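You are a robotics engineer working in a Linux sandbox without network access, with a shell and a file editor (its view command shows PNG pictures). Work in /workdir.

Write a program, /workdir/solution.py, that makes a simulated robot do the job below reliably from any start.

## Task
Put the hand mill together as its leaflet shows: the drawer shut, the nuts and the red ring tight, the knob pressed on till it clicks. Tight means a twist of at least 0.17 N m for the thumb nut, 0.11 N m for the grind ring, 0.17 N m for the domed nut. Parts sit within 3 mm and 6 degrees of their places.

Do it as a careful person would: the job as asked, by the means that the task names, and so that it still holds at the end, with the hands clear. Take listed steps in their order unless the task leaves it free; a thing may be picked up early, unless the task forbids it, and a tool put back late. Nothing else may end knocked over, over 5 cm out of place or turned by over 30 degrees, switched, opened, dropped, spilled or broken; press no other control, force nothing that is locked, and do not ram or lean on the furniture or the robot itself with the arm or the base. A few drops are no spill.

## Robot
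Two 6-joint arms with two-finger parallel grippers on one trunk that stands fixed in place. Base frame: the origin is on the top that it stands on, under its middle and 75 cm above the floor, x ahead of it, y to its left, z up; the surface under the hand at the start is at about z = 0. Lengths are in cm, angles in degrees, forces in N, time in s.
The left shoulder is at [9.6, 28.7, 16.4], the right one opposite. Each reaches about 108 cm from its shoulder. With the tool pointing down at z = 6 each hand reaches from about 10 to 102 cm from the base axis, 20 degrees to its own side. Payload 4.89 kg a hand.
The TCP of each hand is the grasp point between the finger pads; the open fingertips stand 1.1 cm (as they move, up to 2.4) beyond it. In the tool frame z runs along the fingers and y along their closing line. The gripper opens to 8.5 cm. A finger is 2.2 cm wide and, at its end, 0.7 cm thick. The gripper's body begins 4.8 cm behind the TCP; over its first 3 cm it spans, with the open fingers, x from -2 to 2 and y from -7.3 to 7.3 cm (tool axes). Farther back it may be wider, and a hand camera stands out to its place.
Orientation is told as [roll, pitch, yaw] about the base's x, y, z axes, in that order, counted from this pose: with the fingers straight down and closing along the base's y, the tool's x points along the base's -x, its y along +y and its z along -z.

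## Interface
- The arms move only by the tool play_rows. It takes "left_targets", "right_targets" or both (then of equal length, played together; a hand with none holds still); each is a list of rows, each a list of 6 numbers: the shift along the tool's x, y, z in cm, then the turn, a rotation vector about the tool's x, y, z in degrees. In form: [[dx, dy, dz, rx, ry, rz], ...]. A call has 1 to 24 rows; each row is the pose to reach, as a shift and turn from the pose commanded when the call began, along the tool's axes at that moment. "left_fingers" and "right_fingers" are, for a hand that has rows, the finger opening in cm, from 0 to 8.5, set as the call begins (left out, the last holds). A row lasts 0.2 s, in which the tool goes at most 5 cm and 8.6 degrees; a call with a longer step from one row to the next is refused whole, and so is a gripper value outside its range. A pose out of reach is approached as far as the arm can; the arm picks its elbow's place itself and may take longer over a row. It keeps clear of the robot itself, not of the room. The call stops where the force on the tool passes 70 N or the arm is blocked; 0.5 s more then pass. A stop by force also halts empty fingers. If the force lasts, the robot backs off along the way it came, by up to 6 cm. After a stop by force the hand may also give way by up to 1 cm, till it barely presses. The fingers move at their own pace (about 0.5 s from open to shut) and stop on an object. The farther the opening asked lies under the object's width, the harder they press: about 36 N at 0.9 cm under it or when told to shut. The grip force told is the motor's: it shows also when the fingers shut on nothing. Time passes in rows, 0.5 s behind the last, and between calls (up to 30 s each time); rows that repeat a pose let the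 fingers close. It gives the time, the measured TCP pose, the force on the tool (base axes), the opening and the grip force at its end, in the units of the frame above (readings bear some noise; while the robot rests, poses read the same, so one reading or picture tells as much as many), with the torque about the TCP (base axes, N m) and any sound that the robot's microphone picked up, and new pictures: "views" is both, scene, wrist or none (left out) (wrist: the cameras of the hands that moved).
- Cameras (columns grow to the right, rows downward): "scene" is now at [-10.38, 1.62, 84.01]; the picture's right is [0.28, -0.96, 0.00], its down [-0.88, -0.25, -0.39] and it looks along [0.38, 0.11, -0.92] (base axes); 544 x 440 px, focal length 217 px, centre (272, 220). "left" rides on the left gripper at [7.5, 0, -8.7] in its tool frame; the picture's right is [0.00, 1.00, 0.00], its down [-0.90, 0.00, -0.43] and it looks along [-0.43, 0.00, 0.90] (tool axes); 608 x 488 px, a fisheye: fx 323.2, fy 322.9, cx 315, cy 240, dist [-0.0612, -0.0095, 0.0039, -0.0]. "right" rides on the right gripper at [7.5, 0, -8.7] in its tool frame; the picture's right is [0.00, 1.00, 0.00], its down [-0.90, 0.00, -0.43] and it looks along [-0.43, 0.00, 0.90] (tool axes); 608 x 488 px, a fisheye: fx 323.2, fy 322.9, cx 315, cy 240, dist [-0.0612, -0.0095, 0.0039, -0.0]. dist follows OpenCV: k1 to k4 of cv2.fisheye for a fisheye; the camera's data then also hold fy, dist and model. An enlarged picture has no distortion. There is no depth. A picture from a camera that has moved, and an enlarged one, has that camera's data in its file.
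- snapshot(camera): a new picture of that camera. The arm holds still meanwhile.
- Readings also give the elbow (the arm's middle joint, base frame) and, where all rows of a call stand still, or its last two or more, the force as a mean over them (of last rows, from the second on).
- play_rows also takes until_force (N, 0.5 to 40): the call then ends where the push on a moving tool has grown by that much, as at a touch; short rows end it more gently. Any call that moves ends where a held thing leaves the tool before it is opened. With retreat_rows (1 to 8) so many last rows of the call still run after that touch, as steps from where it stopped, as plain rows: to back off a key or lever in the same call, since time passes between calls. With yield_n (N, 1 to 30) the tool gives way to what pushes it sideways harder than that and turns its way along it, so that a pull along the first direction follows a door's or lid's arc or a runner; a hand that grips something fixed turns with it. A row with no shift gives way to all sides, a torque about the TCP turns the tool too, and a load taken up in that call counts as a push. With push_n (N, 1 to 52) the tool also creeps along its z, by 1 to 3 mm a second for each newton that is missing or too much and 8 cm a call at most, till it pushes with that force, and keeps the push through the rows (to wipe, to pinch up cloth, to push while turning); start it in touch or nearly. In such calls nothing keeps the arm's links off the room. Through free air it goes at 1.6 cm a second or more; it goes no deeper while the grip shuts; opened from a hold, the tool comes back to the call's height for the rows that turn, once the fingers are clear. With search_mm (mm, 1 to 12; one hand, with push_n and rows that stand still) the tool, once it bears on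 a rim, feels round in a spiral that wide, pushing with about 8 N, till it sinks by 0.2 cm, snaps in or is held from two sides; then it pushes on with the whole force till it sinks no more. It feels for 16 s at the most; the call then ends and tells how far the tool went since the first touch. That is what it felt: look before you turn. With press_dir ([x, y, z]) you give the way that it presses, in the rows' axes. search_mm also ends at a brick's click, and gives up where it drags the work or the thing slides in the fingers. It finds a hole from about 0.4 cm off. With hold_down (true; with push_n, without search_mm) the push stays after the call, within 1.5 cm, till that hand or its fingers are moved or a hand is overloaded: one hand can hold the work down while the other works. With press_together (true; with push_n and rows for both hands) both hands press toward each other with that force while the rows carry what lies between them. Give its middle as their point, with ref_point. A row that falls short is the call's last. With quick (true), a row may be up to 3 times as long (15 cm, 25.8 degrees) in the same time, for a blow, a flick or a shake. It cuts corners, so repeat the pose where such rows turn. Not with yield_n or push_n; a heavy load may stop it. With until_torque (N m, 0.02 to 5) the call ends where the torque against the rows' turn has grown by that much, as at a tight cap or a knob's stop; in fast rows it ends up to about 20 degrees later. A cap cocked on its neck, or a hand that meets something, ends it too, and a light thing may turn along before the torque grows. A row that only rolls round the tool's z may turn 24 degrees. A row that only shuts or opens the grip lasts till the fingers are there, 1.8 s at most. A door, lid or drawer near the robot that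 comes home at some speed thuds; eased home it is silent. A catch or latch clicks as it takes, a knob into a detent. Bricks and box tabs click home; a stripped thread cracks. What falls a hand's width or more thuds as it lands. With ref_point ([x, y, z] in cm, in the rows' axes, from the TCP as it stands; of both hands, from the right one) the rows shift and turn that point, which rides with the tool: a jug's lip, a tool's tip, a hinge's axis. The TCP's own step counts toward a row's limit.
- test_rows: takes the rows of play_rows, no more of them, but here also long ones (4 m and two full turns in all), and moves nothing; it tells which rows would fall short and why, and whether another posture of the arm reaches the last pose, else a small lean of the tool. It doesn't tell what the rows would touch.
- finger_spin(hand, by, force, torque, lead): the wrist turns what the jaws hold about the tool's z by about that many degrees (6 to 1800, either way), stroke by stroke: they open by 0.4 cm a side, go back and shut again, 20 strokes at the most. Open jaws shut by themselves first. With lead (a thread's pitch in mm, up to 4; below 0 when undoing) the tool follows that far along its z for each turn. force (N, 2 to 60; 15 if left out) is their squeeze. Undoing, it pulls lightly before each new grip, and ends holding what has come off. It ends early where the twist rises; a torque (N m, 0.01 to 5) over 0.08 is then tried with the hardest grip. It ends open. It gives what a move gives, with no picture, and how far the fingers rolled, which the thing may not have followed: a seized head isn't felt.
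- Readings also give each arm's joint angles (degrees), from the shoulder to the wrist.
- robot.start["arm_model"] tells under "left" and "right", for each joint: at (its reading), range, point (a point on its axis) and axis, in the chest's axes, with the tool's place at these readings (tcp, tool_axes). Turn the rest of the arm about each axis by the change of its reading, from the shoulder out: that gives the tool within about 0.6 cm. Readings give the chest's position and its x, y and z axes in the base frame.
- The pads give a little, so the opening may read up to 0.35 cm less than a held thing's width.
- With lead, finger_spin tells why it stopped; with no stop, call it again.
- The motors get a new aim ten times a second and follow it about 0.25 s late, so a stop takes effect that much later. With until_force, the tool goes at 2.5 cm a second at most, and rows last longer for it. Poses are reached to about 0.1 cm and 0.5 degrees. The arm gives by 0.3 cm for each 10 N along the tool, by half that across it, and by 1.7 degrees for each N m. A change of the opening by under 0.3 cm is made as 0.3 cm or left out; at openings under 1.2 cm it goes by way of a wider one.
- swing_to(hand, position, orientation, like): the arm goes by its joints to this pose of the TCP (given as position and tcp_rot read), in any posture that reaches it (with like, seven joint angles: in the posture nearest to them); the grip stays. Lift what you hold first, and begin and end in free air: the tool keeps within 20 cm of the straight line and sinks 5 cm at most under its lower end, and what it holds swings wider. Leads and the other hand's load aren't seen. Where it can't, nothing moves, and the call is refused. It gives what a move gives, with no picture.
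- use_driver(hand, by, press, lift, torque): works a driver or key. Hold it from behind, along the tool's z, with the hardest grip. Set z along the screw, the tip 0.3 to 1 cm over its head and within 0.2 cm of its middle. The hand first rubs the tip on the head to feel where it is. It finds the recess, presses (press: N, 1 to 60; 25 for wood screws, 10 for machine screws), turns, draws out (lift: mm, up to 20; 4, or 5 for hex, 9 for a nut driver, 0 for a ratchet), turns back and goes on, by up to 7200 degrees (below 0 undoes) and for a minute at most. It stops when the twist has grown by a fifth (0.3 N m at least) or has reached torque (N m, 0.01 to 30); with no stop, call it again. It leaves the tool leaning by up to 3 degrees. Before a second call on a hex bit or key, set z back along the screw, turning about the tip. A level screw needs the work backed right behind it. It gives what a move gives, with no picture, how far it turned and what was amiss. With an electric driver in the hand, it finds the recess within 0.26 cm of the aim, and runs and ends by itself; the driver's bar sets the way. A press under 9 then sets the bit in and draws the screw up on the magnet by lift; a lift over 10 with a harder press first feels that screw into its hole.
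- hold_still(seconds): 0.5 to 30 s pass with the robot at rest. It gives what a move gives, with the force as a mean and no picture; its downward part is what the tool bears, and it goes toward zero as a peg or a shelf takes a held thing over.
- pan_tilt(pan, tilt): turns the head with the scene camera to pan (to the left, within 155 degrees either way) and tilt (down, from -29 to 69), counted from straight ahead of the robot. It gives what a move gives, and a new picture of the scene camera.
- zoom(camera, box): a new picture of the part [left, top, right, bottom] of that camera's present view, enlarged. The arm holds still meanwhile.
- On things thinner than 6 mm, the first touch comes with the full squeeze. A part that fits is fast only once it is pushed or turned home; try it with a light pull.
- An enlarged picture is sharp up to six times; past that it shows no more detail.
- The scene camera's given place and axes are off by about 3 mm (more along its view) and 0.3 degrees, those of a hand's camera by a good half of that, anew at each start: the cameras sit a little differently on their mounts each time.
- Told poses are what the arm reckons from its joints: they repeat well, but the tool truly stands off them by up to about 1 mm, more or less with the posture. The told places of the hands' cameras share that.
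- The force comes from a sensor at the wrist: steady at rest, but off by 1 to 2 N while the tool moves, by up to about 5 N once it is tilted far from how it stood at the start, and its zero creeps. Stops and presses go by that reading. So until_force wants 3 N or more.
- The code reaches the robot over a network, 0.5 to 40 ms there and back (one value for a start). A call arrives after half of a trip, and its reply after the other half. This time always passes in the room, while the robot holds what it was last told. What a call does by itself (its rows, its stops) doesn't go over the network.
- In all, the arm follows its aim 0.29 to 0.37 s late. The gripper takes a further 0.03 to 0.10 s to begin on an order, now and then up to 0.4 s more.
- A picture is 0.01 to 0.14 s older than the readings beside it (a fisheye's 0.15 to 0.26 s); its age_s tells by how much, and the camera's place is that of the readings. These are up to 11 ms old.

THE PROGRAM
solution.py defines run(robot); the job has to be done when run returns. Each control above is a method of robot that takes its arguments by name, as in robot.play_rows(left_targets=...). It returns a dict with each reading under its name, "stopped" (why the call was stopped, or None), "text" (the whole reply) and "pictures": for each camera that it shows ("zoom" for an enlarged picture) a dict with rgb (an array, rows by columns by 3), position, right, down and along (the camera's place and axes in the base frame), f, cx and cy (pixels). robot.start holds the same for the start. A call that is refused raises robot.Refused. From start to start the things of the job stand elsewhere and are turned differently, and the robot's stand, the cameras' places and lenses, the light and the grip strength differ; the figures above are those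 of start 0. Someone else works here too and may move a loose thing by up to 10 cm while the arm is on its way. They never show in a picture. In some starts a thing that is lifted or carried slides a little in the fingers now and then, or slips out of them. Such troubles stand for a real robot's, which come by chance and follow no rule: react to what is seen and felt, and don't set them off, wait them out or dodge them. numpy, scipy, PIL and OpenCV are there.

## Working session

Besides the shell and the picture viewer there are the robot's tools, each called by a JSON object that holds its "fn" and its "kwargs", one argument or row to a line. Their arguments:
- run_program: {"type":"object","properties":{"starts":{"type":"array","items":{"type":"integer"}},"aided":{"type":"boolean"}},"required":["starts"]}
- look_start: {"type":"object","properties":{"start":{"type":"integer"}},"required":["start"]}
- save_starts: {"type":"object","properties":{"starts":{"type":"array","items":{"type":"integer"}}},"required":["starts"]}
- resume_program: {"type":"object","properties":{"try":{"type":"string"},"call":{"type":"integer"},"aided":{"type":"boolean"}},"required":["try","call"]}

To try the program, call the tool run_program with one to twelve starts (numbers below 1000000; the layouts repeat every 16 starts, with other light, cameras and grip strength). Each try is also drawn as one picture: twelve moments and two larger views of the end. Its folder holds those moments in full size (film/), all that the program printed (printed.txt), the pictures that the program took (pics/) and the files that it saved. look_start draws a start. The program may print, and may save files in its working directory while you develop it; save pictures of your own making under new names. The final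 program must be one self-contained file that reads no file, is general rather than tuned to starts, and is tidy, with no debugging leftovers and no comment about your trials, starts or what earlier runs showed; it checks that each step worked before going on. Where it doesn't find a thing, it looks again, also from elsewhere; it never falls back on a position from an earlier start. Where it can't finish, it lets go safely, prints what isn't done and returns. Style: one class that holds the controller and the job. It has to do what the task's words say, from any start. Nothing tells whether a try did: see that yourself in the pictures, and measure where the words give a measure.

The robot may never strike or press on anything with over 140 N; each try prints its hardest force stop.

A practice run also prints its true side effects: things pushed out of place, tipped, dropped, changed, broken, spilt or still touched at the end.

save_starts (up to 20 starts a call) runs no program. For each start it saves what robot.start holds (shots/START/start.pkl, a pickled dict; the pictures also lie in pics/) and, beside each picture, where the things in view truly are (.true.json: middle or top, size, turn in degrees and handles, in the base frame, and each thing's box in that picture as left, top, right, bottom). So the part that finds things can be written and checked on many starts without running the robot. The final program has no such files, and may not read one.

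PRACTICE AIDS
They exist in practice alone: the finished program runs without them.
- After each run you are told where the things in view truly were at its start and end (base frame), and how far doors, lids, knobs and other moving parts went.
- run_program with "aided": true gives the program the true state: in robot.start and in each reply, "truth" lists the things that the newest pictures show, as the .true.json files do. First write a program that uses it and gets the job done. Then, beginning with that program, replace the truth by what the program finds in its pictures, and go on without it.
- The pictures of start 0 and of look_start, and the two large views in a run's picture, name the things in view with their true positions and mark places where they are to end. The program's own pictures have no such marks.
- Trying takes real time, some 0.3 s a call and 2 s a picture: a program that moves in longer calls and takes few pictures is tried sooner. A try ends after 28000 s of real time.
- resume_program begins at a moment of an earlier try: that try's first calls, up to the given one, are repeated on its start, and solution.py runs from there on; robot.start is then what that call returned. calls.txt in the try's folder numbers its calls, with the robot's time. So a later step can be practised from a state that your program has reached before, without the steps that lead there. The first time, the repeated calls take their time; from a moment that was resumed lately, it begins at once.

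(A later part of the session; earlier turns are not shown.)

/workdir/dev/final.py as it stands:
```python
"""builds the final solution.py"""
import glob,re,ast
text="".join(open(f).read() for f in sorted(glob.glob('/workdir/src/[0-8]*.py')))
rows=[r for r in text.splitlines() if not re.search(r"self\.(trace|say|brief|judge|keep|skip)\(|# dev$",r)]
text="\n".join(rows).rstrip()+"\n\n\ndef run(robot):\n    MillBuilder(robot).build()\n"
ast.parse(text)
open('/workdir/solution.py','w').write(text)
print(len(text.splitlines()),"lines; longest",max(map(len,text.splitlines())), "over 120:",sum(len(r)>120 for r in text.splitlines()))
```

{"fn": "resume_program", "kwargs": {
  "try": "059_start147",
  "call": 216,
  "aided": true
}}

```text
start 147: the program ran to its end; ended at 726 s after 85 calls; force stops 0; side effects: none; picture: runs/060_start147/film.png
truly, at the start (base frame, cm): mill case middle [39.4, 17.4, 6.9], turned 149.0 degrees; grounds drawer middle [18.6, 25.0, 1.9], turned 123.0 degrees; mill spindle middle [37.3, -23.8, 6.8], turned -92.0 degrees; cone burr middle [20.7, 7.8, 0.9], turned 108.0 degrees; ring burr middle [36.9, 42.8, 0.9], turned -115.0 degrees; bean hopper middle [27.6, 43.2, 2.1], turned -159.0 degrees; bearing bridge middle [49.2, 40.4, 0.9], turned 93.0 degrees; mill spring middle [21.5, 15.3, 0.6], turned 159.0 degrees; spring collar middle [21.4, -11.4, 0.4], turned 167.0 degrees; mill crank middle [48.8, -4.8, 1.1], turned 48.0 degrees; thumb nut middle [25.8, -27.6, 0.7], turned -168.0 degrees; thumb nut middle [22.8, -0.9, 0.7], turned 7.0 degrees; grind ring middle [32.2, -10.4, 2.1], turned -176.0 degrees; domed nut middle [39.8, -18.6, 2.3], turned -167.0 degrees; crank knob middle [30.1, 4.6, 1.5], turned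 -160.0 degrees; hand mill leaflet middle [64.1, 19.9, 13.3], turned -89.0 degrees
truly, at the end (base frame, cm): mill case middle [39.2, 17.2, 6.9], turned 149.0 degrees; grounds drawer middle [39.9, 18.2, 2.9], turned 149.0 degrees; mill spindle middle [39.2, 17.2, 11.8], turned -58.0 degrees; cone burr middle [39.2, 17.2, 7.5], turned -129.0 degrees; ring burr middle [39.2, 17.2, 7.5], turned 152.0 degrees; bean hopper middle [39.3, 17.1, 9.7], turned 166.0 degrees; bearing bridge middle [44.1, 0.4, 0.9], turned 80.0 degrees; mill spring middle [21.5, 15.3, 0.6], turned 159.0 degrees; spring collar middle [21.4, -11.4, 0.4], turned 167.0 degrees; mill crank middle [48.8, -4.8, 1.1], turned 48.0 degrees; thumb nut middle [25.8, -27.6, 0.7], turned -168.0 degrees; thumb nut middle [22.8, -0.9, 0.7], turned 7.0 degrees; grind ring middle [32.2, -10.4, 2.1], turned -176.0 degrees; domed nut middle [39.8, -18.6, 2.3], turned -167.0 degrees; crank knob middle [30.1, 4.6, 1.5], turned -160.0 degrees; hand mill leaflet middle [64.1, 19.9, 13.3], turned -89.0 degrees
truly, parts that move: pizza box lid flap turns from 90 (shut) to 0 (open) degrees: 0 at the start, 0 to 0 on the way, 0 at the end
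trying again: the mill is not where it was
The hand mill is put together.
```

```bash
cd /workdir; cut -c1-170 runs/060_start147/log.txt | head -24; grep -n "shift" runs/059_start147/log.txt | cut -c1-140
```

```text
#216 545s/159 STEP 7 put the burr in
#216 545s/162 plan burr left lean 30 cost 1.525 [37.50 42.73 3.10 y171.2 t150.0] [33.16 22.59 9.85 y83.6 t150.0]
#218 552s/164 last look burr [36.92 42.85 -0.00 y-8.8 t0.0] share 0.64 moved [0.05 0.02 0.  ] [-0. -0. -0.] | true err [-0.02 -0.04  0.  ] yaw -115 tilt 0
#223 560s/168 in hand burr [36.93 42.88 6.55 y-8.8 t0.1] share 0.85 moved [ 0.09 -0.   -0.07] [-0.   -0.01  0.  ] | true err [-0.03  0.02 -0.05] yaw -114 tilt 0
#225 566s/171 mill case [33.20 23.26 -0.00 y173.9 t0.0] share 0.04 moved [-0.02  0.03 -0.04] [ 0.   -0.    0.32] | true err [ 6.   -6.06  0.04] yaw 149 tilt 0
trying again: the mill is not where it was
#232 580s/176 lowered burr 0.12 [37.54, 42.74, 3.13] [0.2, 30.1, -8.9] F [1.3, -0.4, 1.0] T [0.07, 0.04, -0.05] o 4.17 29.3
#238 587s/181 candidates case [39.24 17.24 -0.00 y-31.2 t0.0] 0.36
#245 603s/189 quarters [1.11 0.8  0.57 0.4 ]
#245 603s/189 calibrated case [39.19 17.19 0.09 y148.6 t0.1] share 0.57 moved [-0.05 -0.05  0.09] [ 0.02  0.05 -0.21] | true err [ 0.    0.01 -0.05] yaw 149 tilt 0
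#251 616s/196 candidates burr [36.84 42.92 0.01 y-0.0 t0.0] 0.48 [25.96 40.82 0.00 y-0.0 t0.0] 0.12 [39.50 24.83 0.00 y-0.0 t0.0] 0.05
#256 628s/203 judge burr 2 l [36.81 42.82 0.01 y122.0 t0.0] score 0.99 lead 0.48 colour 0.42 | true err [-0.01 -0.02 -0.01] yaw -114 tilt 0
#256 628s/206 plan burr left lean 30 cost 1.525 [37.37 42.52 3.12 y152.0 t150.0] [38.87 16.65 9.89 y58.6 t150.0]
#258 636s/209 last look burr [36.84 42.81 0.02 y122.0 t0.0] share 0.75 moved [ 0.03 -0.01  0.  ] [-0. -0. -0.] | true err [-0.04 -0.01 -0.02] yaw -114 tilt 0
#263 643s/214 in hand burr [36.73 42.86 6.53 y-28.1 t0.1] share 0.81 moved [ 0.08 -0.   -0.06] [-0.   -0.01 -0.  ] | true err [ 0.07 -0.05 -0.13] yaw -114 tilt 0
#265 648s/217 mill case [39.19 17.14 0.01 y148.7 t0.0] share 0.64 moved [-0.   -0.05 -0.08] [-0.03 -0.04  0.09] | true err [0.01 0.06 0.03] yaw 149 tilt 0
#265 648s/217 tip spindle [39.15 17.13 5.34 y43.7 t0.5] share 0.63 moved [ 0. -0.  0.] [-0.17  0.1  -0.  ] | true err [0.02 0.03 0.06] yaw -58 tilt 0
#266 648s/218 in hand burr [32.93 6.85 20.27 y-121.2 t0.2] share 0.92 moved [ 0.01  0.   -0.02] [ 0.    0.01 -0.  ] | true err [ 0.07  0.05 -0.07] yaw 153 tilt 0
#272 668s/228 lowered burr 0.02 [38.9, 16.6, 9.75] [0.0, 29.9, -121.6] F [-0.3, 0.9, 0.1] T [-0.15, -0.11, -0.06] o 4.2 29.5
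#278 678s/233 mill case [39.21 17.19 0.05 y148.7 t0.0] share 0.77 moved [0.02 0.05 0.04] [-0.   -0.01  0.01] | true err [-0.01  0.01 -0.01] yaw 149 tilt 0
#278 678s/233 tip spindle [39.18 17.18 5.38 y43.7 t0.1] share 0.57 moved [0.02 0.01 0.  ] [ 0.32 -0.14  0.  ] | true err [0.   0.01 0.02] yaw -58 tilt 0
#278 678s/233 sits burr [39.21 17.13 6.57 y148.7 t0.2] share 0.71 moved [ 0.01 -0.06 -0.18] [-0.16  0.08 -0.  ] | true err [-0.01  0.07  0.03] yaw 152 tilt 0
#278 678s/233 STEP 8 put the hopper in
#278 678s/234 plan hopper left lean 30 cost 0.0 [27.58 43.15 3.79 y153.8 t150.0] [39.22 17.16 11.42 y118.7 t150.0]
45:#122 334s/477 shift bridge left 0 [49.20 40.41 2.71 y92.4 t179.9] [44.09 0.48 2.67 y80.0 t180.0]
```

```bash
cd /workdir; python dev/final.py; cp solution.py /tmp/final_061.py; rm -rf /tmp/src_061; cp -r src /tmp/src_061; python -m pyflakes solution.py 2>&1 | head; grep -n "open(\|pickle\|truth\|/workdir\|# dev" solution.py | head
```

```text
2227 lines; longest 120 over 120: 0
python3.13: No module named pyflakes
```

{"fn": "run_program", "kwargs": {
  "starts": [2004,2005,2006,2007,2008,2009,2010,2011,2012,2013,2014,2015]
}}

```text
start 2004: the program ran to its end; ended at 1489 s after 699 calls; force stops 0; side effects: none; picture: runs/061_start2004/film.png
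truly, at the start (base frame, cm): mill case middle [44.3, 16.2, 6.9], turned -72.0 degrees; grounds drawer middle [23.8, 20.6, 1.9], turned 132.0 degrees; mill spindle middle [40.3, -14.5, 6.8], turned -90.0 degrees; cone burr middle [31.4, 5.8, 0.9], turned 167.0 degrees; ring burr middle [41.1, 29.0, 0.9], turned 159.0 degrees; bean hopper middle [30.5, 34.8, 2.1], turned 6.0 degrees; bearing bridge middle [41.2, 48.6, 0.9], turned -99.0 degrees; mill spring middle [50.1, 3.2, 0.6], turned -138.0 degrees; spring collar middle [22.1, -12.5, 0.4], turned 97.0 degrees; mill crank middle [45.9, -21.8, 1.1], turned -145.0 degrees; thumb nut middle [23.8, 5.0, 0.7], turned 103.0 degrees; thumb nut middle [46.3, -9.9, 0.7], turned 38.0 degrees; grind ring middle [19.6, -1.5, 0.7], turned -110.0 degrees; domed nut middle [38.5, 0.6, 2.3], turned -47.0 degrees; crank knob middle [23.2, -0.8, 1.3], turned 160.0 degrees; hand mill leaflet middle [63.8, 17.4, 13.3], turned -91.0 degrees
truly, at the end (base frame, cm): mill case middle [44.5, 16.2, 6.9], turned -73.0 degrees; grounds drawer middle [43.4, 15.9, 2.9], turned -73.0 degrees; mill spindle middle [44.5, 16.3, 11.8], turned 18.0 degrees; cone burr middle [44.5, 16.2, 7.5], turned -165.0 degrees; ring burr middle [44.6, 16.2, 7.5], turned 152.0 degrees; bean hopper middle [44.6, 16.1, 9.7], turned -27.0 degrees; bearing bridge middle [44.5, 16.3, 12.7], turned 107.0 degrees; mill spring middle [44.5, 16.2, 14.7], turned -113.0 degrees; spring collar middle [44.5, 16.3, 15.7], turned 159.0 degrees; mill crank middle [45.7, 12.7, 17.2], turned -72.0 degrees; thumb nut middle [46.1, 11.2, 13.3], turned 105.0 degrees; thumb nut middle [43.0, 21.3, 13.3], turned 49.0 degrees; grind ring middle [44.5, 16.3, 13.4], turned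 -92.0 degrees; domed nut middle [44.6, 16.2, 17.9], turned 34.0 degrees; crank knob middle [46.9, 9.0, 18.3], turned -89.0 degrees; hand mill leaflet middle [63.8, 17.4, 13.3], turned -91.0 degrees
truly, parts that move: pizza box lid flap turns from 90 (shut) to 0 (open) degrees: 0 at the start, 0 to 0 on the way, 0 at the end
trying again: the bridge is not where it was
The hand mill is put together.

start 2005: the program ran to its end; ended at 1682 s after 749 calls; force stops 0; side effects: none; picture: runs/061_start2005/film.png
truly, at the start (base frame, cm): mill case middle [35.2, 12.7, 6.9], turned 23.0 degrees; grounds drawer middle [6.9, 21.2, 1.9], turned -166.0 degrees; mill spindle middle [40.3, -19.5, 6.8], turned -90.0 degrees; cone burr middle [32.1, 28.5, 0.9], turned -162.0 degrees; ring burr middle [48.8, 17.1, 0.9], turned 29.0 degrees; bean hopper middle [42.6, 43.1, 2.1], turned 85.0 degrees; bearing bridge middle [41.7, 32.0, 0.9], turned 162.0 degrees; mill spring middle [14.6, 6.5, 0.6], turned -156.0 degrees; spring collar middle [46.7, -2.8, 0.4], turned -52.0 degrees; mill crank middle [36.5, -29.3, 1.1], turned 175.0 degrees; thumb nut middle [21.3, 11.4, 0.7], turned 6.0 degrees; thumb nut middle [37.3, -9.1, 2.1], turned -175.0 degrees; grind ring middle [48.5, 2.5, 0.7], turned 177.0 degrees; domed nut middle [33.4, -24.6, 0.9], turned -23.0 degrees; crank knob middle [47.9, -10.3, 1.5], turned 123.0 degrees; hand mill leaflet middle [64.2, 13.0, 13.3], turned -90.0 degrees
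truly, at the end (base frame, cm): mill case middle [37.6, 8.0, 6.9], turned 177.0 degrees; grounds drawer middle [37.8, 9.2, 2.9], turned 178.0 degrees; mill spindle middle [37.7, 8.0, 11.8], turned -92.0 degrees; cone burr middle [37.7, 8.0, 7.5], turned 87.0 degrees; ring burr middle [37.6, 8.0, 7.5], turned -36.0 degrees; bean hopper middle [37.6, 8.1, 9.7], turned 69.0 degrees; bearing bridge middle [37.7, 8.0, 12.7], turned 178.0 degrees; mill spring middle [37.7, 8.0, 14.7], turned -178.0 degrees; spring collar middle [37.7, 8.0, 15.7], turned -25.0 degrees; mill crank middle [34.0, 8.1, 17.2], turned 178.0 degrees; thumb nut middle [42.9, 7.8, 13.3], turned -13.0 degrees; thumb nut middle [32.4, 8.2, 13.3], turned -179.0 degrees; grind ring middle [37.7, 8.0, 13.4], turned 130.0 degrees; domed nut middle [37.6, 8.0, 17.9], turned -32.0 degrees; crank knob middle [30.1, 8.3, 18.3], turned 115.0 degrees
truly, parts that move: pizza box lid flap turns from 90 (shut) to 0 (open) degrees: 0 at the start, 0 to 0 on the way, 0 at the end
trying again: the burr has slipped
trying again: the bridge did not come up
trying again: the second nut was missed
The hand mill is put together.

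start 2006: the program ran to its end; ended at 1442 s after 645 calls; force stops 0; side effects: none; picture: runs/061_start2006/film.png
truly, at the start (base frame, cm): mill case middle [35.0, 10.2, 6.9], turned -78.0 degrees; grounds drawer middle [26.9, 25.4, 1.9], turned 101.0 degrees; mill spindle middle [41.7, -19.2, 6.8], turned -91.0 degrees; cone burr middle [18.9, -2.9, 0.9], turned 145.0 degrees; ring burr middle [38.9, 25.1, 0.9], turned 79.0 degrees; bean hopper middle [24.1, 40.3, 2.1], turned 92.0 degrees; bearing bridge middle [46.2, 39.7, 0.9], turned -178.0 degrees; mill spring middle [20.3, 14.7, 0.6], turned 95.0 degrees; spring collar middle [51.5, -25.7, 0.4], turned -162.0 degrees; mill crank middle [48.6, 4.0, 1.1], turned -100.0 degrees; thumb nut middle [28.4, -21.5, 2.1], turned 102.0 degrees; thumb nut middle [23.7, -4.2, 0.7], turned -27.0 degrees; grind ring middle [50.7, -6.6, 0.7], turned 57.0 degrees; domed nut middle [41.1, -11.5, 2.3], turned 58.0 degrees; crank knob middle [22.1, -12.2, 1.5], turned 101.0 degrees; hand mill leaflet middle [64.2, 13.0, 13.3], turned -90.0 degrees
truly, at the end (base frame, cm): mill case middle [35.2, 10.2, 6.9], turned -80.0 degrees; grounds drawer middle [34.0, 10.0, 2.9], turned -80.0 degrees; mill spindle middle [35.2, 10.2, 11.8], turned -80.0 degrees; cone burr middle [35.2, 10.2, 7.5], turned 93.0 degrees; ring burr middle [35.2, 10.2, 7.5], turned 102.0 degrees; bean hopper middle [35.2, 10.1, 9.7], turned 57.0 degrees; bearing bridge middle [35.2, 10.3, 12.7], turned 100.0 degrees; mill spring middle [35.2, 10.3, 14.7], turned 72.0 degrees; spring collar middle [35.2, 10.2, 15.7], turned -108.0 degrees; mill crank middle [35.9, 6.6, 17.2], turned -80.0 degrees; thumb nut middle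 [34.3, 15.4, 13.3], turned 116.0 degrees; thumb nut middle [36.2, 5.0, 13.3], turned -49.0 degrees; grind ring middle [35.2, 10.3, 13.4], turned 72.0 degrees; domed nut middle [35.2, 10.2, 17.9], turned 52.0 degrees; crank knob middle [36.6, 2.7, 18.3], turned 88.0 degrees
truly, parts that move: pizza box lid flap turns from 90 (shut) to 0 (open) degrees: 0 at the start, 0 to 0 on the way, 0 at the end
trying again: the collar was missed
The hand mill is put together.

start 2007: the program ran to its end; ended at 1564 s after 716 calls; force stops 0; side effects: none; picture: runs/061_start2007/film.png
truly, at the start (base frame, cm): mill case middle [26.9, 24.4, 6.9], turned 122.0 degrees; grounds drawer middle [44.4, 23.6, 1.9], turned -113.0 degrees; mill spindle middle [40.3, -19.5, 6.8], turned -90.0 degrees; cone burr middle [49.9, -15.4, 0.9], turned 40.0 degrees; ring burr middle [48.9, -1.5, 0.9], turned 115.0 degrees; bean hopper middle [33.7, 41.6, 2.1], turned 101.0 degrees; bearing bridge middle [49.3, 44.2, 0.9], turned 113.0 degrees; mill spring middle [12.7, -1.7, 0.6], turned 179.0 degrees; spring collar middle [48.6, -21.9, 0.4], turned -164.0 degrees; mill crank middle [20.0, -6.7, 1.1], turned -16.0 degrees; thumb nut middle [30.9, 0.4, 0.7], turned 103.0 degrees; thumb nut middle [42.9, 14.3, 0.7], turned 12.0 degrees; grind ring middle [33.5, 9.2, 0.7], turned 1.0 degrees; domed nut middle [20.1, 6.7, 0.9], turned -148.0 degrees; crank knob middle [29.4, -25.3, 1.5], turned 73.0 degrees; hand mill leaflet middle [64.2, 13.0, 13.3], turned -90.0 degrees
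truly, at the end (base frame, cm): mill case middle [26.9, 24.2, 6.9], turned 121.0 degrees; grounds drawer middle [27.9, 24.8, 2.9], turned 121.0 degrees; mill spindle middle [26.9, 24.2, 11.8], turned 119.0 degrees; cone burr middle [26.9, 24.2, 7.5], turned -175.0 degrees; ring burr middle [26.9, 24.2, 7.5], turned 111.0 degrees; bean hopper middle [26.9, 24.1, 9.7], turned 68.0 degrees; bearing bridge middle [26.9, 24.1, 12.7], turned 121.0 degrees; mill spring middle [26.9, 24.1, 14.7], turned -91.0 degrees; spring collar middle [26.9, 24.2, 15.7], turned -113.0 degrees; mill crank middle [25.0, 27.3, 17.3], turned 120.0 degrees; thumb nut middle [24.2, 28.7, 13.3], turned 72.0 degrees; thumb nut middle [29.6, 19.6, 13.3], turned 8.0 degrees; grind ring middle [26.9, 24.1, 13.4], turned 21.0 degrees; domed nut middle [26.9, 24.2, 17.9], turned 21.0 degrees; crank knob middle [23.1, 30.7, 18.5], turned -99.0 degrees
truly, parts that move: pizza box lid flap turns from 90 (shut) to 0 (open) degrees: 0 at the start, 0 to 0 on the way, 0 at the end
trying again: the burr was missed
The hand mill is put together.

start 2008: the program ran to its end; ended at 1736 s after 701 calls; force stops 0; side effects: none; picture: runs/061_start2008/film.png
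truly, at the start (base frame, cm): mill case middle [35.4, 8.8, 6.9], turned 70.0 degrees; grounds drawer middle [19.3, 28.0, 1.9], turned 148.0 degrees; mill spindle middle [40.4, -22.6, 6.8], turned -94.0 degrees; cone burr middle [44.5, -25.8, 1.5], turned -144.0 degrees; ring burr middle [38.7, 29.1, 0.9], turned -43.0 degrees; bean hopper middle [32.3, 38.6, 2.1], turned 91.0 degrees; bearing bridge middle [33.8, 47.9, 0.9], turned 179.0 degrees; mill spring middle [17.6, -4.5, 0.6], turned -144.0 degrees; spring collar middle [47.8, -1.8, 0.4], turned 101.0 degrees; mill crank middle [19.5, 4.2, 1.1], turned 135.0 degrees; thumb nut middle [30.3, -28.6, 0.7], turned -158.0 degrees; thumb nut middle [47.8, 8.8, 0.7], turned 82.0 degrees; grind ring middle [45.6, 24.3, 0.7], turned -3.0 degrees; domed nut middle [30.4, -16.4, 2.3], turned 61.0 degrees; crank knob middle [25.4, -17.9, 1.5], turned 43.0 degrees; hand mill leaflet middle [64.2, 6.8, 13.3], turned -90.0 degrees
truly, at the end (base frame, cm): mill case middle [31.5, 12.7, 6.9], turned 100.0 degrees; grounds drawer middle [32.6, 12.8, 2.9], turned 100.0 degrees; mill spindle middle [31.5, 12.7, 11.8], turned -41.0 degrees; cone burr middle [42.7, -39.5, 1.4], turned 21.0 degrees; ring burr middle [38.7, 29.1, 0.9], turned -43.0 degrees; bean hopper middle [32.3, 38.6, 2.1], turned 91.0 degrees; bearing bridge middle [33.8, 47.9, 0.9], turned 179.0 degrees; mill spring middle [17.6, -4.5, 0.6], turned -144.0 degrees; spring collar middle [47.8, -1.8, 0.4], turned 101.0 degrees; mill crank middle [19.5, 4.2, 1.1], turned 135.0 degrees; thumb nut middle [30.3, -28.6, 0.7], turned -158.0 degrees; thumb nut middle [47.8, 8.8, 0.7], turned 82.0 degrees; grind ring middle [45.6, 24.3, 0.7], turned -3.0 degrees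; domed nut middle [30.4, -16.4, 2.3], turned 61.0 degrees; crank knob middle [25.4, -17.9, 1.5], turned 43.0 degrees
truly, parts that move: pizza box lid flap turns from 90 (shut) to 0 (open) degrees: 0 at the start, 0 to 0 on the way, 0 at the end; pizza box right lid wing turns from 90 (shut) to 0 (open) degrees: 0 at the start, 0 to 0 on the way, 0 at the end
trying again: the cone did not come up
trying again: the cone was met too early
trying again: the cone was met too early
trying again: the cone was met too early
trying again: the cone is nowhere to be seen
trying again: the cone was met too early
trying again: the cone was met too early
Stopped because the cone was met too early. Not done: put the cone in; put the burr in; put the hopper in; put the bridge in; screw the first nut tight; screw the second nut tight; screw the ring tight; put the spring on; put the collar on; put the crank on; screw the domed nut tight; press the knob on; set the crank along the bridge; see that the drawer is shut.

start 2009: the program ran to its end; ended at 1573 s after 709 calls; force stops 0; side effects: none; picture: runs/061_start2009/film.png
truly, at the start (base frame, cm): mill case middle [31.6, 11.0, 6.9], turned -93.0 degrees; grounds drawer middle [26.6, 26.5, 1.9], turned -76.0 degrees; mill spindle middle [29.9, -19.9, 6.8], turned -78.0 degrees; cone burr middle [25.0, -5.8, 2.3], turned 72.0 degrees; ring burr middle [43.0, 16.1, 0.9], turned 87.0 degrees; bean hopper middle [46.2, 30.5, 2.1], turned -116.0 degrees; bearing bridge middle [24.4, 40.5, 0.9], turned -104.0 degrees; mill spring middle [39.4, -3.7, 0.6], turned 166.0 degrees; spring collar middle [45.2, 5.2, 0.4], turned 154.0 degrees; mill crank middle [20.8, 14.3, 1.1], turned -88.0 degrees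; thumb nut middle [42.9, -24.9, 0.7], turned 103.0 degrees; thumb nut middle [17.8, -26.5, 0.7], turned 94.0 degrees; grind ring middle [50.2, 20.3, 0.7], turned -16.0 degrees; domed nut middle [45.3, -19.6, 0.9], turned -55.0 degrees; crank knob middle [15.4, -16.6, 2.9], turned -34.0 degrees; hand mill leaflet middle [65.1, 11.6, 13.3], turned -89.0 degrees
truly, at the end (base frame, cm): mill case middle [31.8, 11.1, 6.9], turned -95.0 degrees; grounds drawer middle [30.6, 11.2, 2.9], turned -95.0 degrees; mill spindle middle [31.8, 11.1, 11.8], turned -95.0 degrees; cone burr middle [31.8, 11.0, 7.5], turned -19.0 degrees; ring burr middle [31.8, 11.1, 7.5], turned 130.0 degrees; bean hopper middle [31.8, 11.0, 9.7], turned 170.0 degrees; bearing bridge middle [31.8, 11.1, 12.7], turned 85.0 degrees; mill spring middle [31.8, 11.1, 14.7], turned -164.0 degrees; spring collar middle [31.8, 11.1, 15.7], turned 167.0 degrees; mill crank middle [31.5, 7.4, 17.2], turned -95.0 degrees; thumb nut middle [31.3, 5.8, 13.3], turned 115.0 degrees; thumb nut middle [32.2, 16.4, 13.3], turned -143.0 degrees; grind ring middle [31.8, 11.1, 13.4], turned -44.0 degrees; domed nut middle [31.8, 11.0, 17.9], turned -60.0 degrees; crank knob middle [31.2, 3.5, 18.3], turned -45.0 degrees
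truly, parts that move: pizza box lid flap turns from 90 (shut) to 0 (open) degrees: 0 at the start, 0 to 0 on the way, 0 at the end
The hand mill is put together.

start 2010: the program ran to its end; ended at 1462 s after 659 calls; force stops 0; side effects: none; picture: runs/061_start2010/film.png
truly, at the start (base frame, cm): mill case middle [37.8, 11.3, 6.9], turned -168.0 degrees; grounds drawer middle [20.0, 23.9, 1.9], turned -77.0 degrees; mill spindle middle [38.7, -21.9, 6.8], turned -95.0 degrees; cone burr middle [44.1, -9.4, 1.6], turned -146.0 degrees; ring burr middle [31.2, 46.1, 0.9], turned 126.0 degrees; bean hopper middle [21.5, 38.8, 2.1], turned 74.0 degrees; bearing bridge middle [40.4, 33.2, 0.9], turned -22.0 degrees; mill spring middle [39.3, -3.8, 2.0], turned -108.0 degrees; spring collar middle [15.0, -5.9, 0.4], turned -108.0 degrees; mill crank middle [19.8, 4.8, 1.1], turned -4.0 degrees; thumb nut middle [19.2, 9.9, 0.7], turned 176.0 degrees; thumb nut middle [46.1, -15.2, 0.7], turned -151.0 degrees; grind ring middle [50.9, 21.9, 0.7], turned -157.0 degrees; domed nut middle [51.0, -3.3, 0.9], turned 124.0 degrees; crank knob middle [21.7, -21.3, 1.3], turned -148.0 degrees; hand mill leaflet middle [64.2, 13.0, 13.3], turned -90.0 degrees
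truly, at the end (base frame, cm): mill case middle [37.9, 11.0, 6.9], turned -169.0 degrees; grounds drawer middle [37.7, 12.2, 2.9], turned -169.0 degrees; mill spindle middle [37.9, 11.0, 11.8], turned -80.0 degrees; cone burr middle [37.9, 11.0, 7.5], turned -132.0 degrees; ring burr middle [37.8, 11.0, 7.5], turned 64.0 degrees; bean hopper middle [37.8, 11.0, 9.7], turned 72.0 degrees; bearing bridge middle [37.9, 11.0, 12.7], turned 11.0 degrees; mill spring middle [37.9, 11.0, 14.7], turned -95.0 degrees; spring collar middle [37.9, 11.0, 15.7], turned -74.0 degrees; mill crank middle [34.3, 10.3, 17.2], turned -168.0 degrees; thumb nut middle [43.1, 12.1, 13.3], turned 141.0 degrees; thumb nut middle [32.7, 10.0, 13.3], turned -130.0 degrees; grind ring middle [37.9, 11.0, 13.4], turned -170.0 degrees; domed nut middle [37.9, 11.0, 17.9], turned 92.0 degrees; crank knob middle [30.5, 9.5, 18.4], turned 33.0 degrees
truly, parts that move: pizza box lid flap turns from 90 (shut) to 0 (open) degrees: 0 at the start, 0 to 0 on the way, 0 at the end
The hand mill is put together.

start 2011: the program ran to its end; ended at 1729 s after 779 calls; force stops 0; side effects: none; picture: runs/061_start2011/film.png
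truly, at the start (base frame, cm): mill case middle [14.4, 8.7, 6.9], turned 12.0 degrees; grounds drawer middle [-0.4, 14.5, 1.9], turned -175.0 degrees; mill spindle middle [30.3, -19.5, 6.8], turned -90.0 degrees; cone burr middle [26.1, 3.4, 0.9], turned -115.0 degrees; ring burr middle [30.1, 23.6, 0.9], turned 4.0 degrees; bean hopper middle [29.8, 13.8, 2.1], turned -119.0 degrees; bearing bridge middle [28.8, 33.7, 0.9], turned -22.0 degrees; mill spring middle [24.1, -29.5, 0.6], turned -132.0 degrees; spring collar middle [17.6, -11.2, 1.8], turned -64.0 degrees; mill crank middle [11.0, -13.2, 1.1], turned -107.0 degrees; thumb nut middle [42.0, -0.4, 0.7], turned 99.0 degrees; thumb nut middle [25.6, -17.8, 2.1], turned 8.0 degrees; grind ring middle [38.5, -11.7, 0.7], turned 27.0 degrees; domed nut middle [11.1, -4.2, 0.9], turned -149.0 degrees; crank knob middle [32.0, -25.5, 1.5], turned -156.0 degrees; hand mill leaflet middle [54.4, 9.4, 13.3], turned -90.0 degrees
truly, at the end (base frame, cm): mill case middle [34.5, 12.5, 6.9], turned -91.0 degrees; grounds drawer middle [33.3, 12.5, 2.9], turned -91.0 degrees; mill spindle middle [34.5, 12.5, 11.8], turned -2.0 degrees; cone burr middle [34.5, 12.5, 7.5], turned 12.0 degrees; ring burr middle [34.5, 12.4, 7.5], turned -108.0 degrees; bean hopper middle [34.5, 12.4, 9.7], turned 153.0 degrees; bearing bridge middle [34.5, 12.5, 12.7], turned 89.0 degrees; mill spring middle [34.4, 12.5, 14.7], turned -57.0 degrees; spring collar middle [34.5, 12.5, 15.7], turned -34.0 degrees; mill crank middle [34.4, 8.8, 17.2], turned -92.0 degrees; thumb nut middle [34.4, 7.2, 13.3], turned 94.0 degrees; thumb nut middle [34.6, 17.8, 13.3], turned -15.0 degrees; grind ring middle [34.5, 12.5, 13.4], turned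 -4.0 degrees; domed nut middle [34.5, 12.5, 17.9], turned -64.0 degrees; crank knob middle [34.3, 4.9, 18.3], turned -73.0 degrees; dispenser tap leaflet middle [54.2, -50.0, 13.3], turned -90.0 degrees
truly, parts that move: pizza box lid flap turns from 90 (shut) to 0 (open) degrees: 0 at the start, 0 to 0 on the way, 0 at the end
trying again: the drawer was missed
trying again: the second nut did not come up
The hand mill is put together.

start 2012: the program ran to its end; ended at 2233 s after 962 calls; force stops 0; side effects: none; picture: runs/061_start2012/film.png
truly, at the start (base frame, cm): mill case middle [21.1, 30.3, 6.9], turned 144.0 degrees; grounds drawer middle [26.0, 51.2, 1.9], turned 108.0 degrees; mill spindle middle [40.3, 0.5, 6.8], turned -90.0 degrees; cone burr middle [48.0, 41.1, 0.9], turned 31.0 degrees; ring burr middle [46.6, 53.1, 0.9], turned -75.0 degrees; bean hopper middle [11.1, 61.5, 2.1], turned -113.0 degrees; bearing bridge middle [39.9, 61.2, 0.9], turned 174.0 degrees; mill spring middle [38.9, 25.6, 0.6], turned -156.0 degrees; spring collar middle [41.9, 39.8, 0.4], turned -175.0 degrees; mill crank middle [47.7, 21.9, 1.1], turned -71.0 degrees; thumb nut middle [32.0, 14.6, 2.1], turned 31.0 degrees; thumb nut middle [21.0, 1.3, 0.7], turned -41.0 degrees; grind ring middle [45.4, -3.8, 0.7], turned -21.0 degrees; domed nut middle [31.7, -3.3, 1.1], turned 169.0 degrees; crank knob middle [24.9, -4.2, 1.5], turned -83.0 degrees; mill parts board middle [34.8, 8.5, 1.1], turned -90.0 degrees
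truly, at the end (base frame, cm): mill case middle [33.2, 28.1, 6.9], turned 170.0 degrees; grounds drawer middle [33.4, 29.3, 2.9], turned 170.0 degrees; mill spindle middle [33.2, 28.1, 11.8], turned -98.0 degrees; cone burr middle [33.2, 28.1, 7.5], turned -109.0 degrees; ring burr middle [33.2, 28.1, 7.5], turned -142.0 degrees; bean hopper middle [33.3, 28.1, 9.7], turned -144.0 degrees; bearing bridge middle [33.2, 28.1, 12.7], turned 170.0 degrees; mill spring middle [33.2, 28.2, 14.7], turned -160.0 degrees; spring collar middle [33.2, 28.1, 15.7], turned 158.0 degrees; mill crank middle [29.5, 28.7, 17.2], turned 171.0 degrees; thumb nut middle [38.4, 27.2, 13.3], turned 43.0 degrees; thumb nut middle [27.9, 29.0, 13.3], turned -56.0 degrees; grind ring middle [33.2, 28.1, 13.4], turned 92.0 degrees; domed nut middle [33.2, 28.1, 17.9], turned 160.0 degrees; crank knob middle [25.7, 29.3, 18.4], turned -100.0 degrees; hand mill leaflet middle [64.1, 33.9, 13.3], turned -90.0 degrees
truly, parts that move: pizza box lid flap turns from 90 (shut) to 0 (open) degrees: 0 at the start, 0 to 0 on the way, 0 at the end
trying again: the spring was missed
trying again: the dome is nowhere to be seen
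trying again: the dome is not where it was
trying again: the dome is not where it was
The hand mill is put together.

start 2013: the program ran to its end; ended at 1835 s after 843 calls; force stops 0; side effects: none; picture: runs/061_start2013/film.png
truly, at the start (base frame, cm): mill case middle [36.7, 10.9, 6.9], turned 178.0 degrees; grounds drawer middle [16.2, 28.5, 1.9], turned 48.0 degrees; mill spindle middle [45.5, -20.9, 6.8], turned -79.0 degrees; cone burr middle [38.3, 26.3, 0.9], turned -123.0 degrees; ring burr middle [23.7, 40.6, 0.9], turned 49.0 degrees; bean hopper middle [15.0, 7.8, 2.1], turned -65.0 degrees; bearing bridge middle [37.8, 35.3, 0.9], turned 131.0 degrees; mill spring middle [47.9, 21.3, 0.6], turned 56.0 degrees; spring collar middle [21.4, -23.8, 0.4], turned 9.0 degrees; mill crank middle [18.6, -4.4, 1.1], turned -34.0 degrees; thumb nut middle [38.4, -29.4, 0.7], turned -99.0 degrees; thumb nut middle [47.9, 2.7, 0.7], turned 177.0 degrees; grind ring middle [50.2, 27.3, 0.7], turned 77.0 degrees; domed nut middle [35.0, -20.8, 2.3], turned -21.0 degrees; crank knob middle [19.0, -17.5, 1.5], turned -89.0 degrees; pizza box lid flap middle [38.5, 58.5, 0.2], turned to 0.0 degrees (shut 90.0, open 0.0)
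truly, at the end (base frame, cm): mill case middle [36.7, 10.5, 6.9], turned 155.0 degrees; grounds drawer middle [37.1, 11.7, 2.9], turned 155.0 degrees; mill spindle middle [36.7, 10.5, 11.8], turned -115.0 degrees; cone burr middle [36.6, 10.5, 7.5], turned 118.0 degrees; ring burr middle [36.6, 10.6, 7.5], turned -44.0 degrees; bean hopper middle [36.6, 10.6, 9.7], turned -67.0 degrees; bearing bridge middle [36.7, 10.5, 12.7], turned -25.0 degrees; mill spring middle [36.6, 10.5, 14.7], turned 31.0 degrees; spring collar middle [36.7, 10.5, 15.7], turned 79.0 degrees; mill crank middle [33.3, 12.1, 17.2], turned 155.0 degrees; thumb nut middle [31.9, 12.7, 13.3], turned -24.0 degrees; thumb nut middle [41.5, 8.3, 13.3], turned 163.0 degrees; grind ring middle [36.7, 10.5, 13.4], turned 30.0 degrees; domed nut middle [36.7, 10.5, 17.9], turned -38.0 degrees; crank knob middle [29.8, 13.7, 18.3], turned -104.0 degrees
truly, parts that move: pizza box lid flap turns from 90 (shut) to 0 (open) degrees: 0 at the start, 0 to 0 on the way, 0 at the end
trying again: the burr did not come up
trying again: the hopper did not come up
trying again: the hopper is not where it was
trying again: the left hand has no clear way
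trying again: the left hand has no clear way
trying again: the left hand has no clear way
trying again: the mill is not where it was
The hand mill is put together.

start 2014: the program ran to its end; ended at 1830 s after 813 calls; force stops 0; side effects: none; picture: runs/061_start2014/film.png
truly, at the start (base frame, cm): mill case middle [38.6, 22.3, 6.9], turned -174.0 degrees; grounds drawer middle [21.9, 17.6, 1.9], turned -56.0 degrees; mill spindle middle [40.3, -14.5, 6.8], turned -90.0 degrees; cone burr middle [39.6, -5.9, 2.3], turned 29.0 degrees; ring burr middle [24.1, 36.1, 0.9], turned 147.0 degrees; bean hopper middle [26.5, 45.1, 2.1], turned 175.0 degrees; bearing bridge middle [50.6, 49.9, 0.9], turned 64.0 degrees; mill spring middle [53.9, -11.6, 0.6], turned -70.0 degrees; spring collar middle [48.4, 4.1, 0.4], turned 132.0 degrees; mill crank middle [24.9, -16.1, 1.1], turned 111.0 degrees; thumb nut middle [41.8, 5.7, 1.1], turned 0.0 degrees; thumb nut middle [32.3, -19.8, 0.7], turned -60.0 degrees; grind ring middle [19.9, -4.2, 0.7], turned -19.0 degrees; domed nut middle [21.9, -6.7, 0.9], turned 142.0 degrees; crank knob middle [45.4, -20.8, 1.5], turned -40.0 degrees; pizza box lid flap middle [38.5, 63.5, 0.2], turned to 0.0 degrees (shut 90.0, open 0.0)
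truly, at the end (base frame, cm): mill case middle [38.8, 21.8, 6.9], turned -179.0 degrees; grounds drawer middle [38.8, 23.1, 2.9], turned -178.0 degrees; mill spindle middle [38.8, 21.8, 11.8], turned -88.0 degrees; cone burr middle [38.8, 21.8, 7.5], turned 87.0 degrees; ring burr middle [38.7, 21.9, 7.5], turned 0.0 degrees; bean hopper middle [38.7, 21.9, 9.7], turned 153.0 degrees; bearing bridge middle [38.9, 21.8, 12.7], turned 2.0 degrees; mill spring middle [38.9, 21.8, 14.7], turned -38.0 degrees; spring collar middle [38.8, 21.8, 15.7], turned 154.0 degrees; mill crank middle [35.1, 21.7, 17.2], turned -178.0 degrees; thumb nut middle [44.1, 21.9, 13.3], turned -48.0 degrees; thumb nut middle [33.5, 21.7, 13.3], turned 40.0 degrees; grind ring middle [38.9, 21.8, 13.4], turned 75.0 degrees; domed nut middle [38.8, 21.8, 17.9], turned 53.0 degrees; crank knob middle [31.2, 21.6, 18.3], turned 14.0 degrees; dispenser tap leaflet middle [64.2, -45.0, 13.3], turned -90.0 degrees
truly, parts that move: pizza box lid flap turns from 90 (shut) to 0 (open) degrees: 0 at the start, 0 to 0 on the way, 0 at the end
trying again: the cone did not come up
trying again: the burr was missed
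The hand mill is put together.

start 2015: the program ran to its end; ended at 1442 s after 642 calls; force stops 0; side effects: none; picture: runs/061_start2015/film.png
truly, at the start (base frame, cm): mill case middle [36.8, 10.1, 6.9], turned 138.0 degrees; grounds drawer middle [23.2, 32.2, 1.9], turned 26.0 degrees; mill spindle middle [38.7, -21.1, 6.8], turned -90.0 degrees; cone burr middle [50.2, -7.1, 0.9], turned -29.0 degrees; ring burr middle [22.1, 44.6, 0.9], turned -66.0 degrees; bean hopper middle [21.0, 5.1, 2.1], turned -63.0 degrees; bearing bridge middle [57.7, 38.5, 0.9], turned -178.0 degrees; mill spring middle [26.3, -22.9, 2.0], turned -135.0 degrees; spring collar middle [51.2, -18.9, 0.4], turned 88.0 degrees; mill crank middle [21.2, -14.0, 1.1], turned -55.0 degrees; thumb nut middle [46.0, -1.9, 0.7], turned -15.0 degrees; thumb nut middle [49.1, 12.4, 0.7], turned -109.0 degrees; grind ring middle [22.6, -5.4, 0.7], turned 31.0 degrees; domed nut middle [37.1, -15.0, 2.3], turned 127.0 degrees; crank knob middle [32.8, -23.2, 2.9], turned 70.0 degrees; hand mill leaflet middle [64.2, 13.0, 13.3], turned -90.0 degrees
truly, at the end (base frame, cm): mill case middle [36.4, 9.3, 6.9], turned 130.0 degrees; grounds drawer middle [37.4, 10.1, 2.9], turned 130.0 degrees; mill spindle middle [36.4, 9.3, 11.8], turned -48.0 degrees; cone burr middle [36.4, 9.3, 7.5], turned 50.0 degrees; ring burr middle [36.4, 9.3, 7.5], turned -13.0 degrees; bean hopper middle [36.4, 9.4, 9.7], turned -142.0 degrees; bearing bridge middle [36.5, 9.2, 12.7], turned 130.0 degrees; mill spring middle [36.5, 9.2, 14.7], turned -80.0 degrees; spring collar middle [36.4, 9.3, 15.7], turned 122.0 degrees; mill crank middle [34.0, 12.1, 17.2], turned 131.0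 degrees; thumb nut middle [39.8, 5.2, 13.3], turned -25.0 degrees; thumb nut middle [33.0, 13.3, 13.3], turned -103.0 degrees; grind ring middle [36.5, 9.2, 13.4], turned 2.0 degrees; domed nut middle [36.4, 9.3, 17.9], turned 59.0 degrees; crank knob middle [31.4, 15.0, 18.3], turned 49.0 degrees; hand mill leaflet middle [64.2, 13.0, 13.3], turned -90.0 degrees
truly, parts that move: pizza box lid flap turns from 90 (shut) to 0 (open) degrees: 0 at the start, 0 to 0 on the way, 0 at the end
The hand mill is put together.
```

```bash
cd /workdir; cmp solution.py /tmp/final_061.py && echo same; ls runs | tail -14; cat runs/061_start2008/printed.txt | head -60; df -h . | tail -1
```

```text
same
059_start151
060_start147
061_start2004
061_start2005
061_start2006
061_start2007
061_start2008
061_start2009
061_start2010
061_start2011
061_start2012
061_start2013
061_start2014
061_start2015
trying again: the cone did not come up
trying again: the cone was met too early
trying again: the cone was met too early
trying again: the cone was met too early
trying again: the cone is nowhere to be seen
trying again: the cone was met too early
trying again: the cone was met too early
Stopped because the cone was met too early. Not done: put the cone in; put the burr in; put the hopper in; put the bridge in; screw the first nut tight; screw the second nut tight; screw the ring tight; put the spring on; put the collar on; put the crank on; screw the domed nut tight; press the knob on; set the crank along the bridge; see that the drawer is shut.
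/dev/vda        252G   50G   32G  62% /
```

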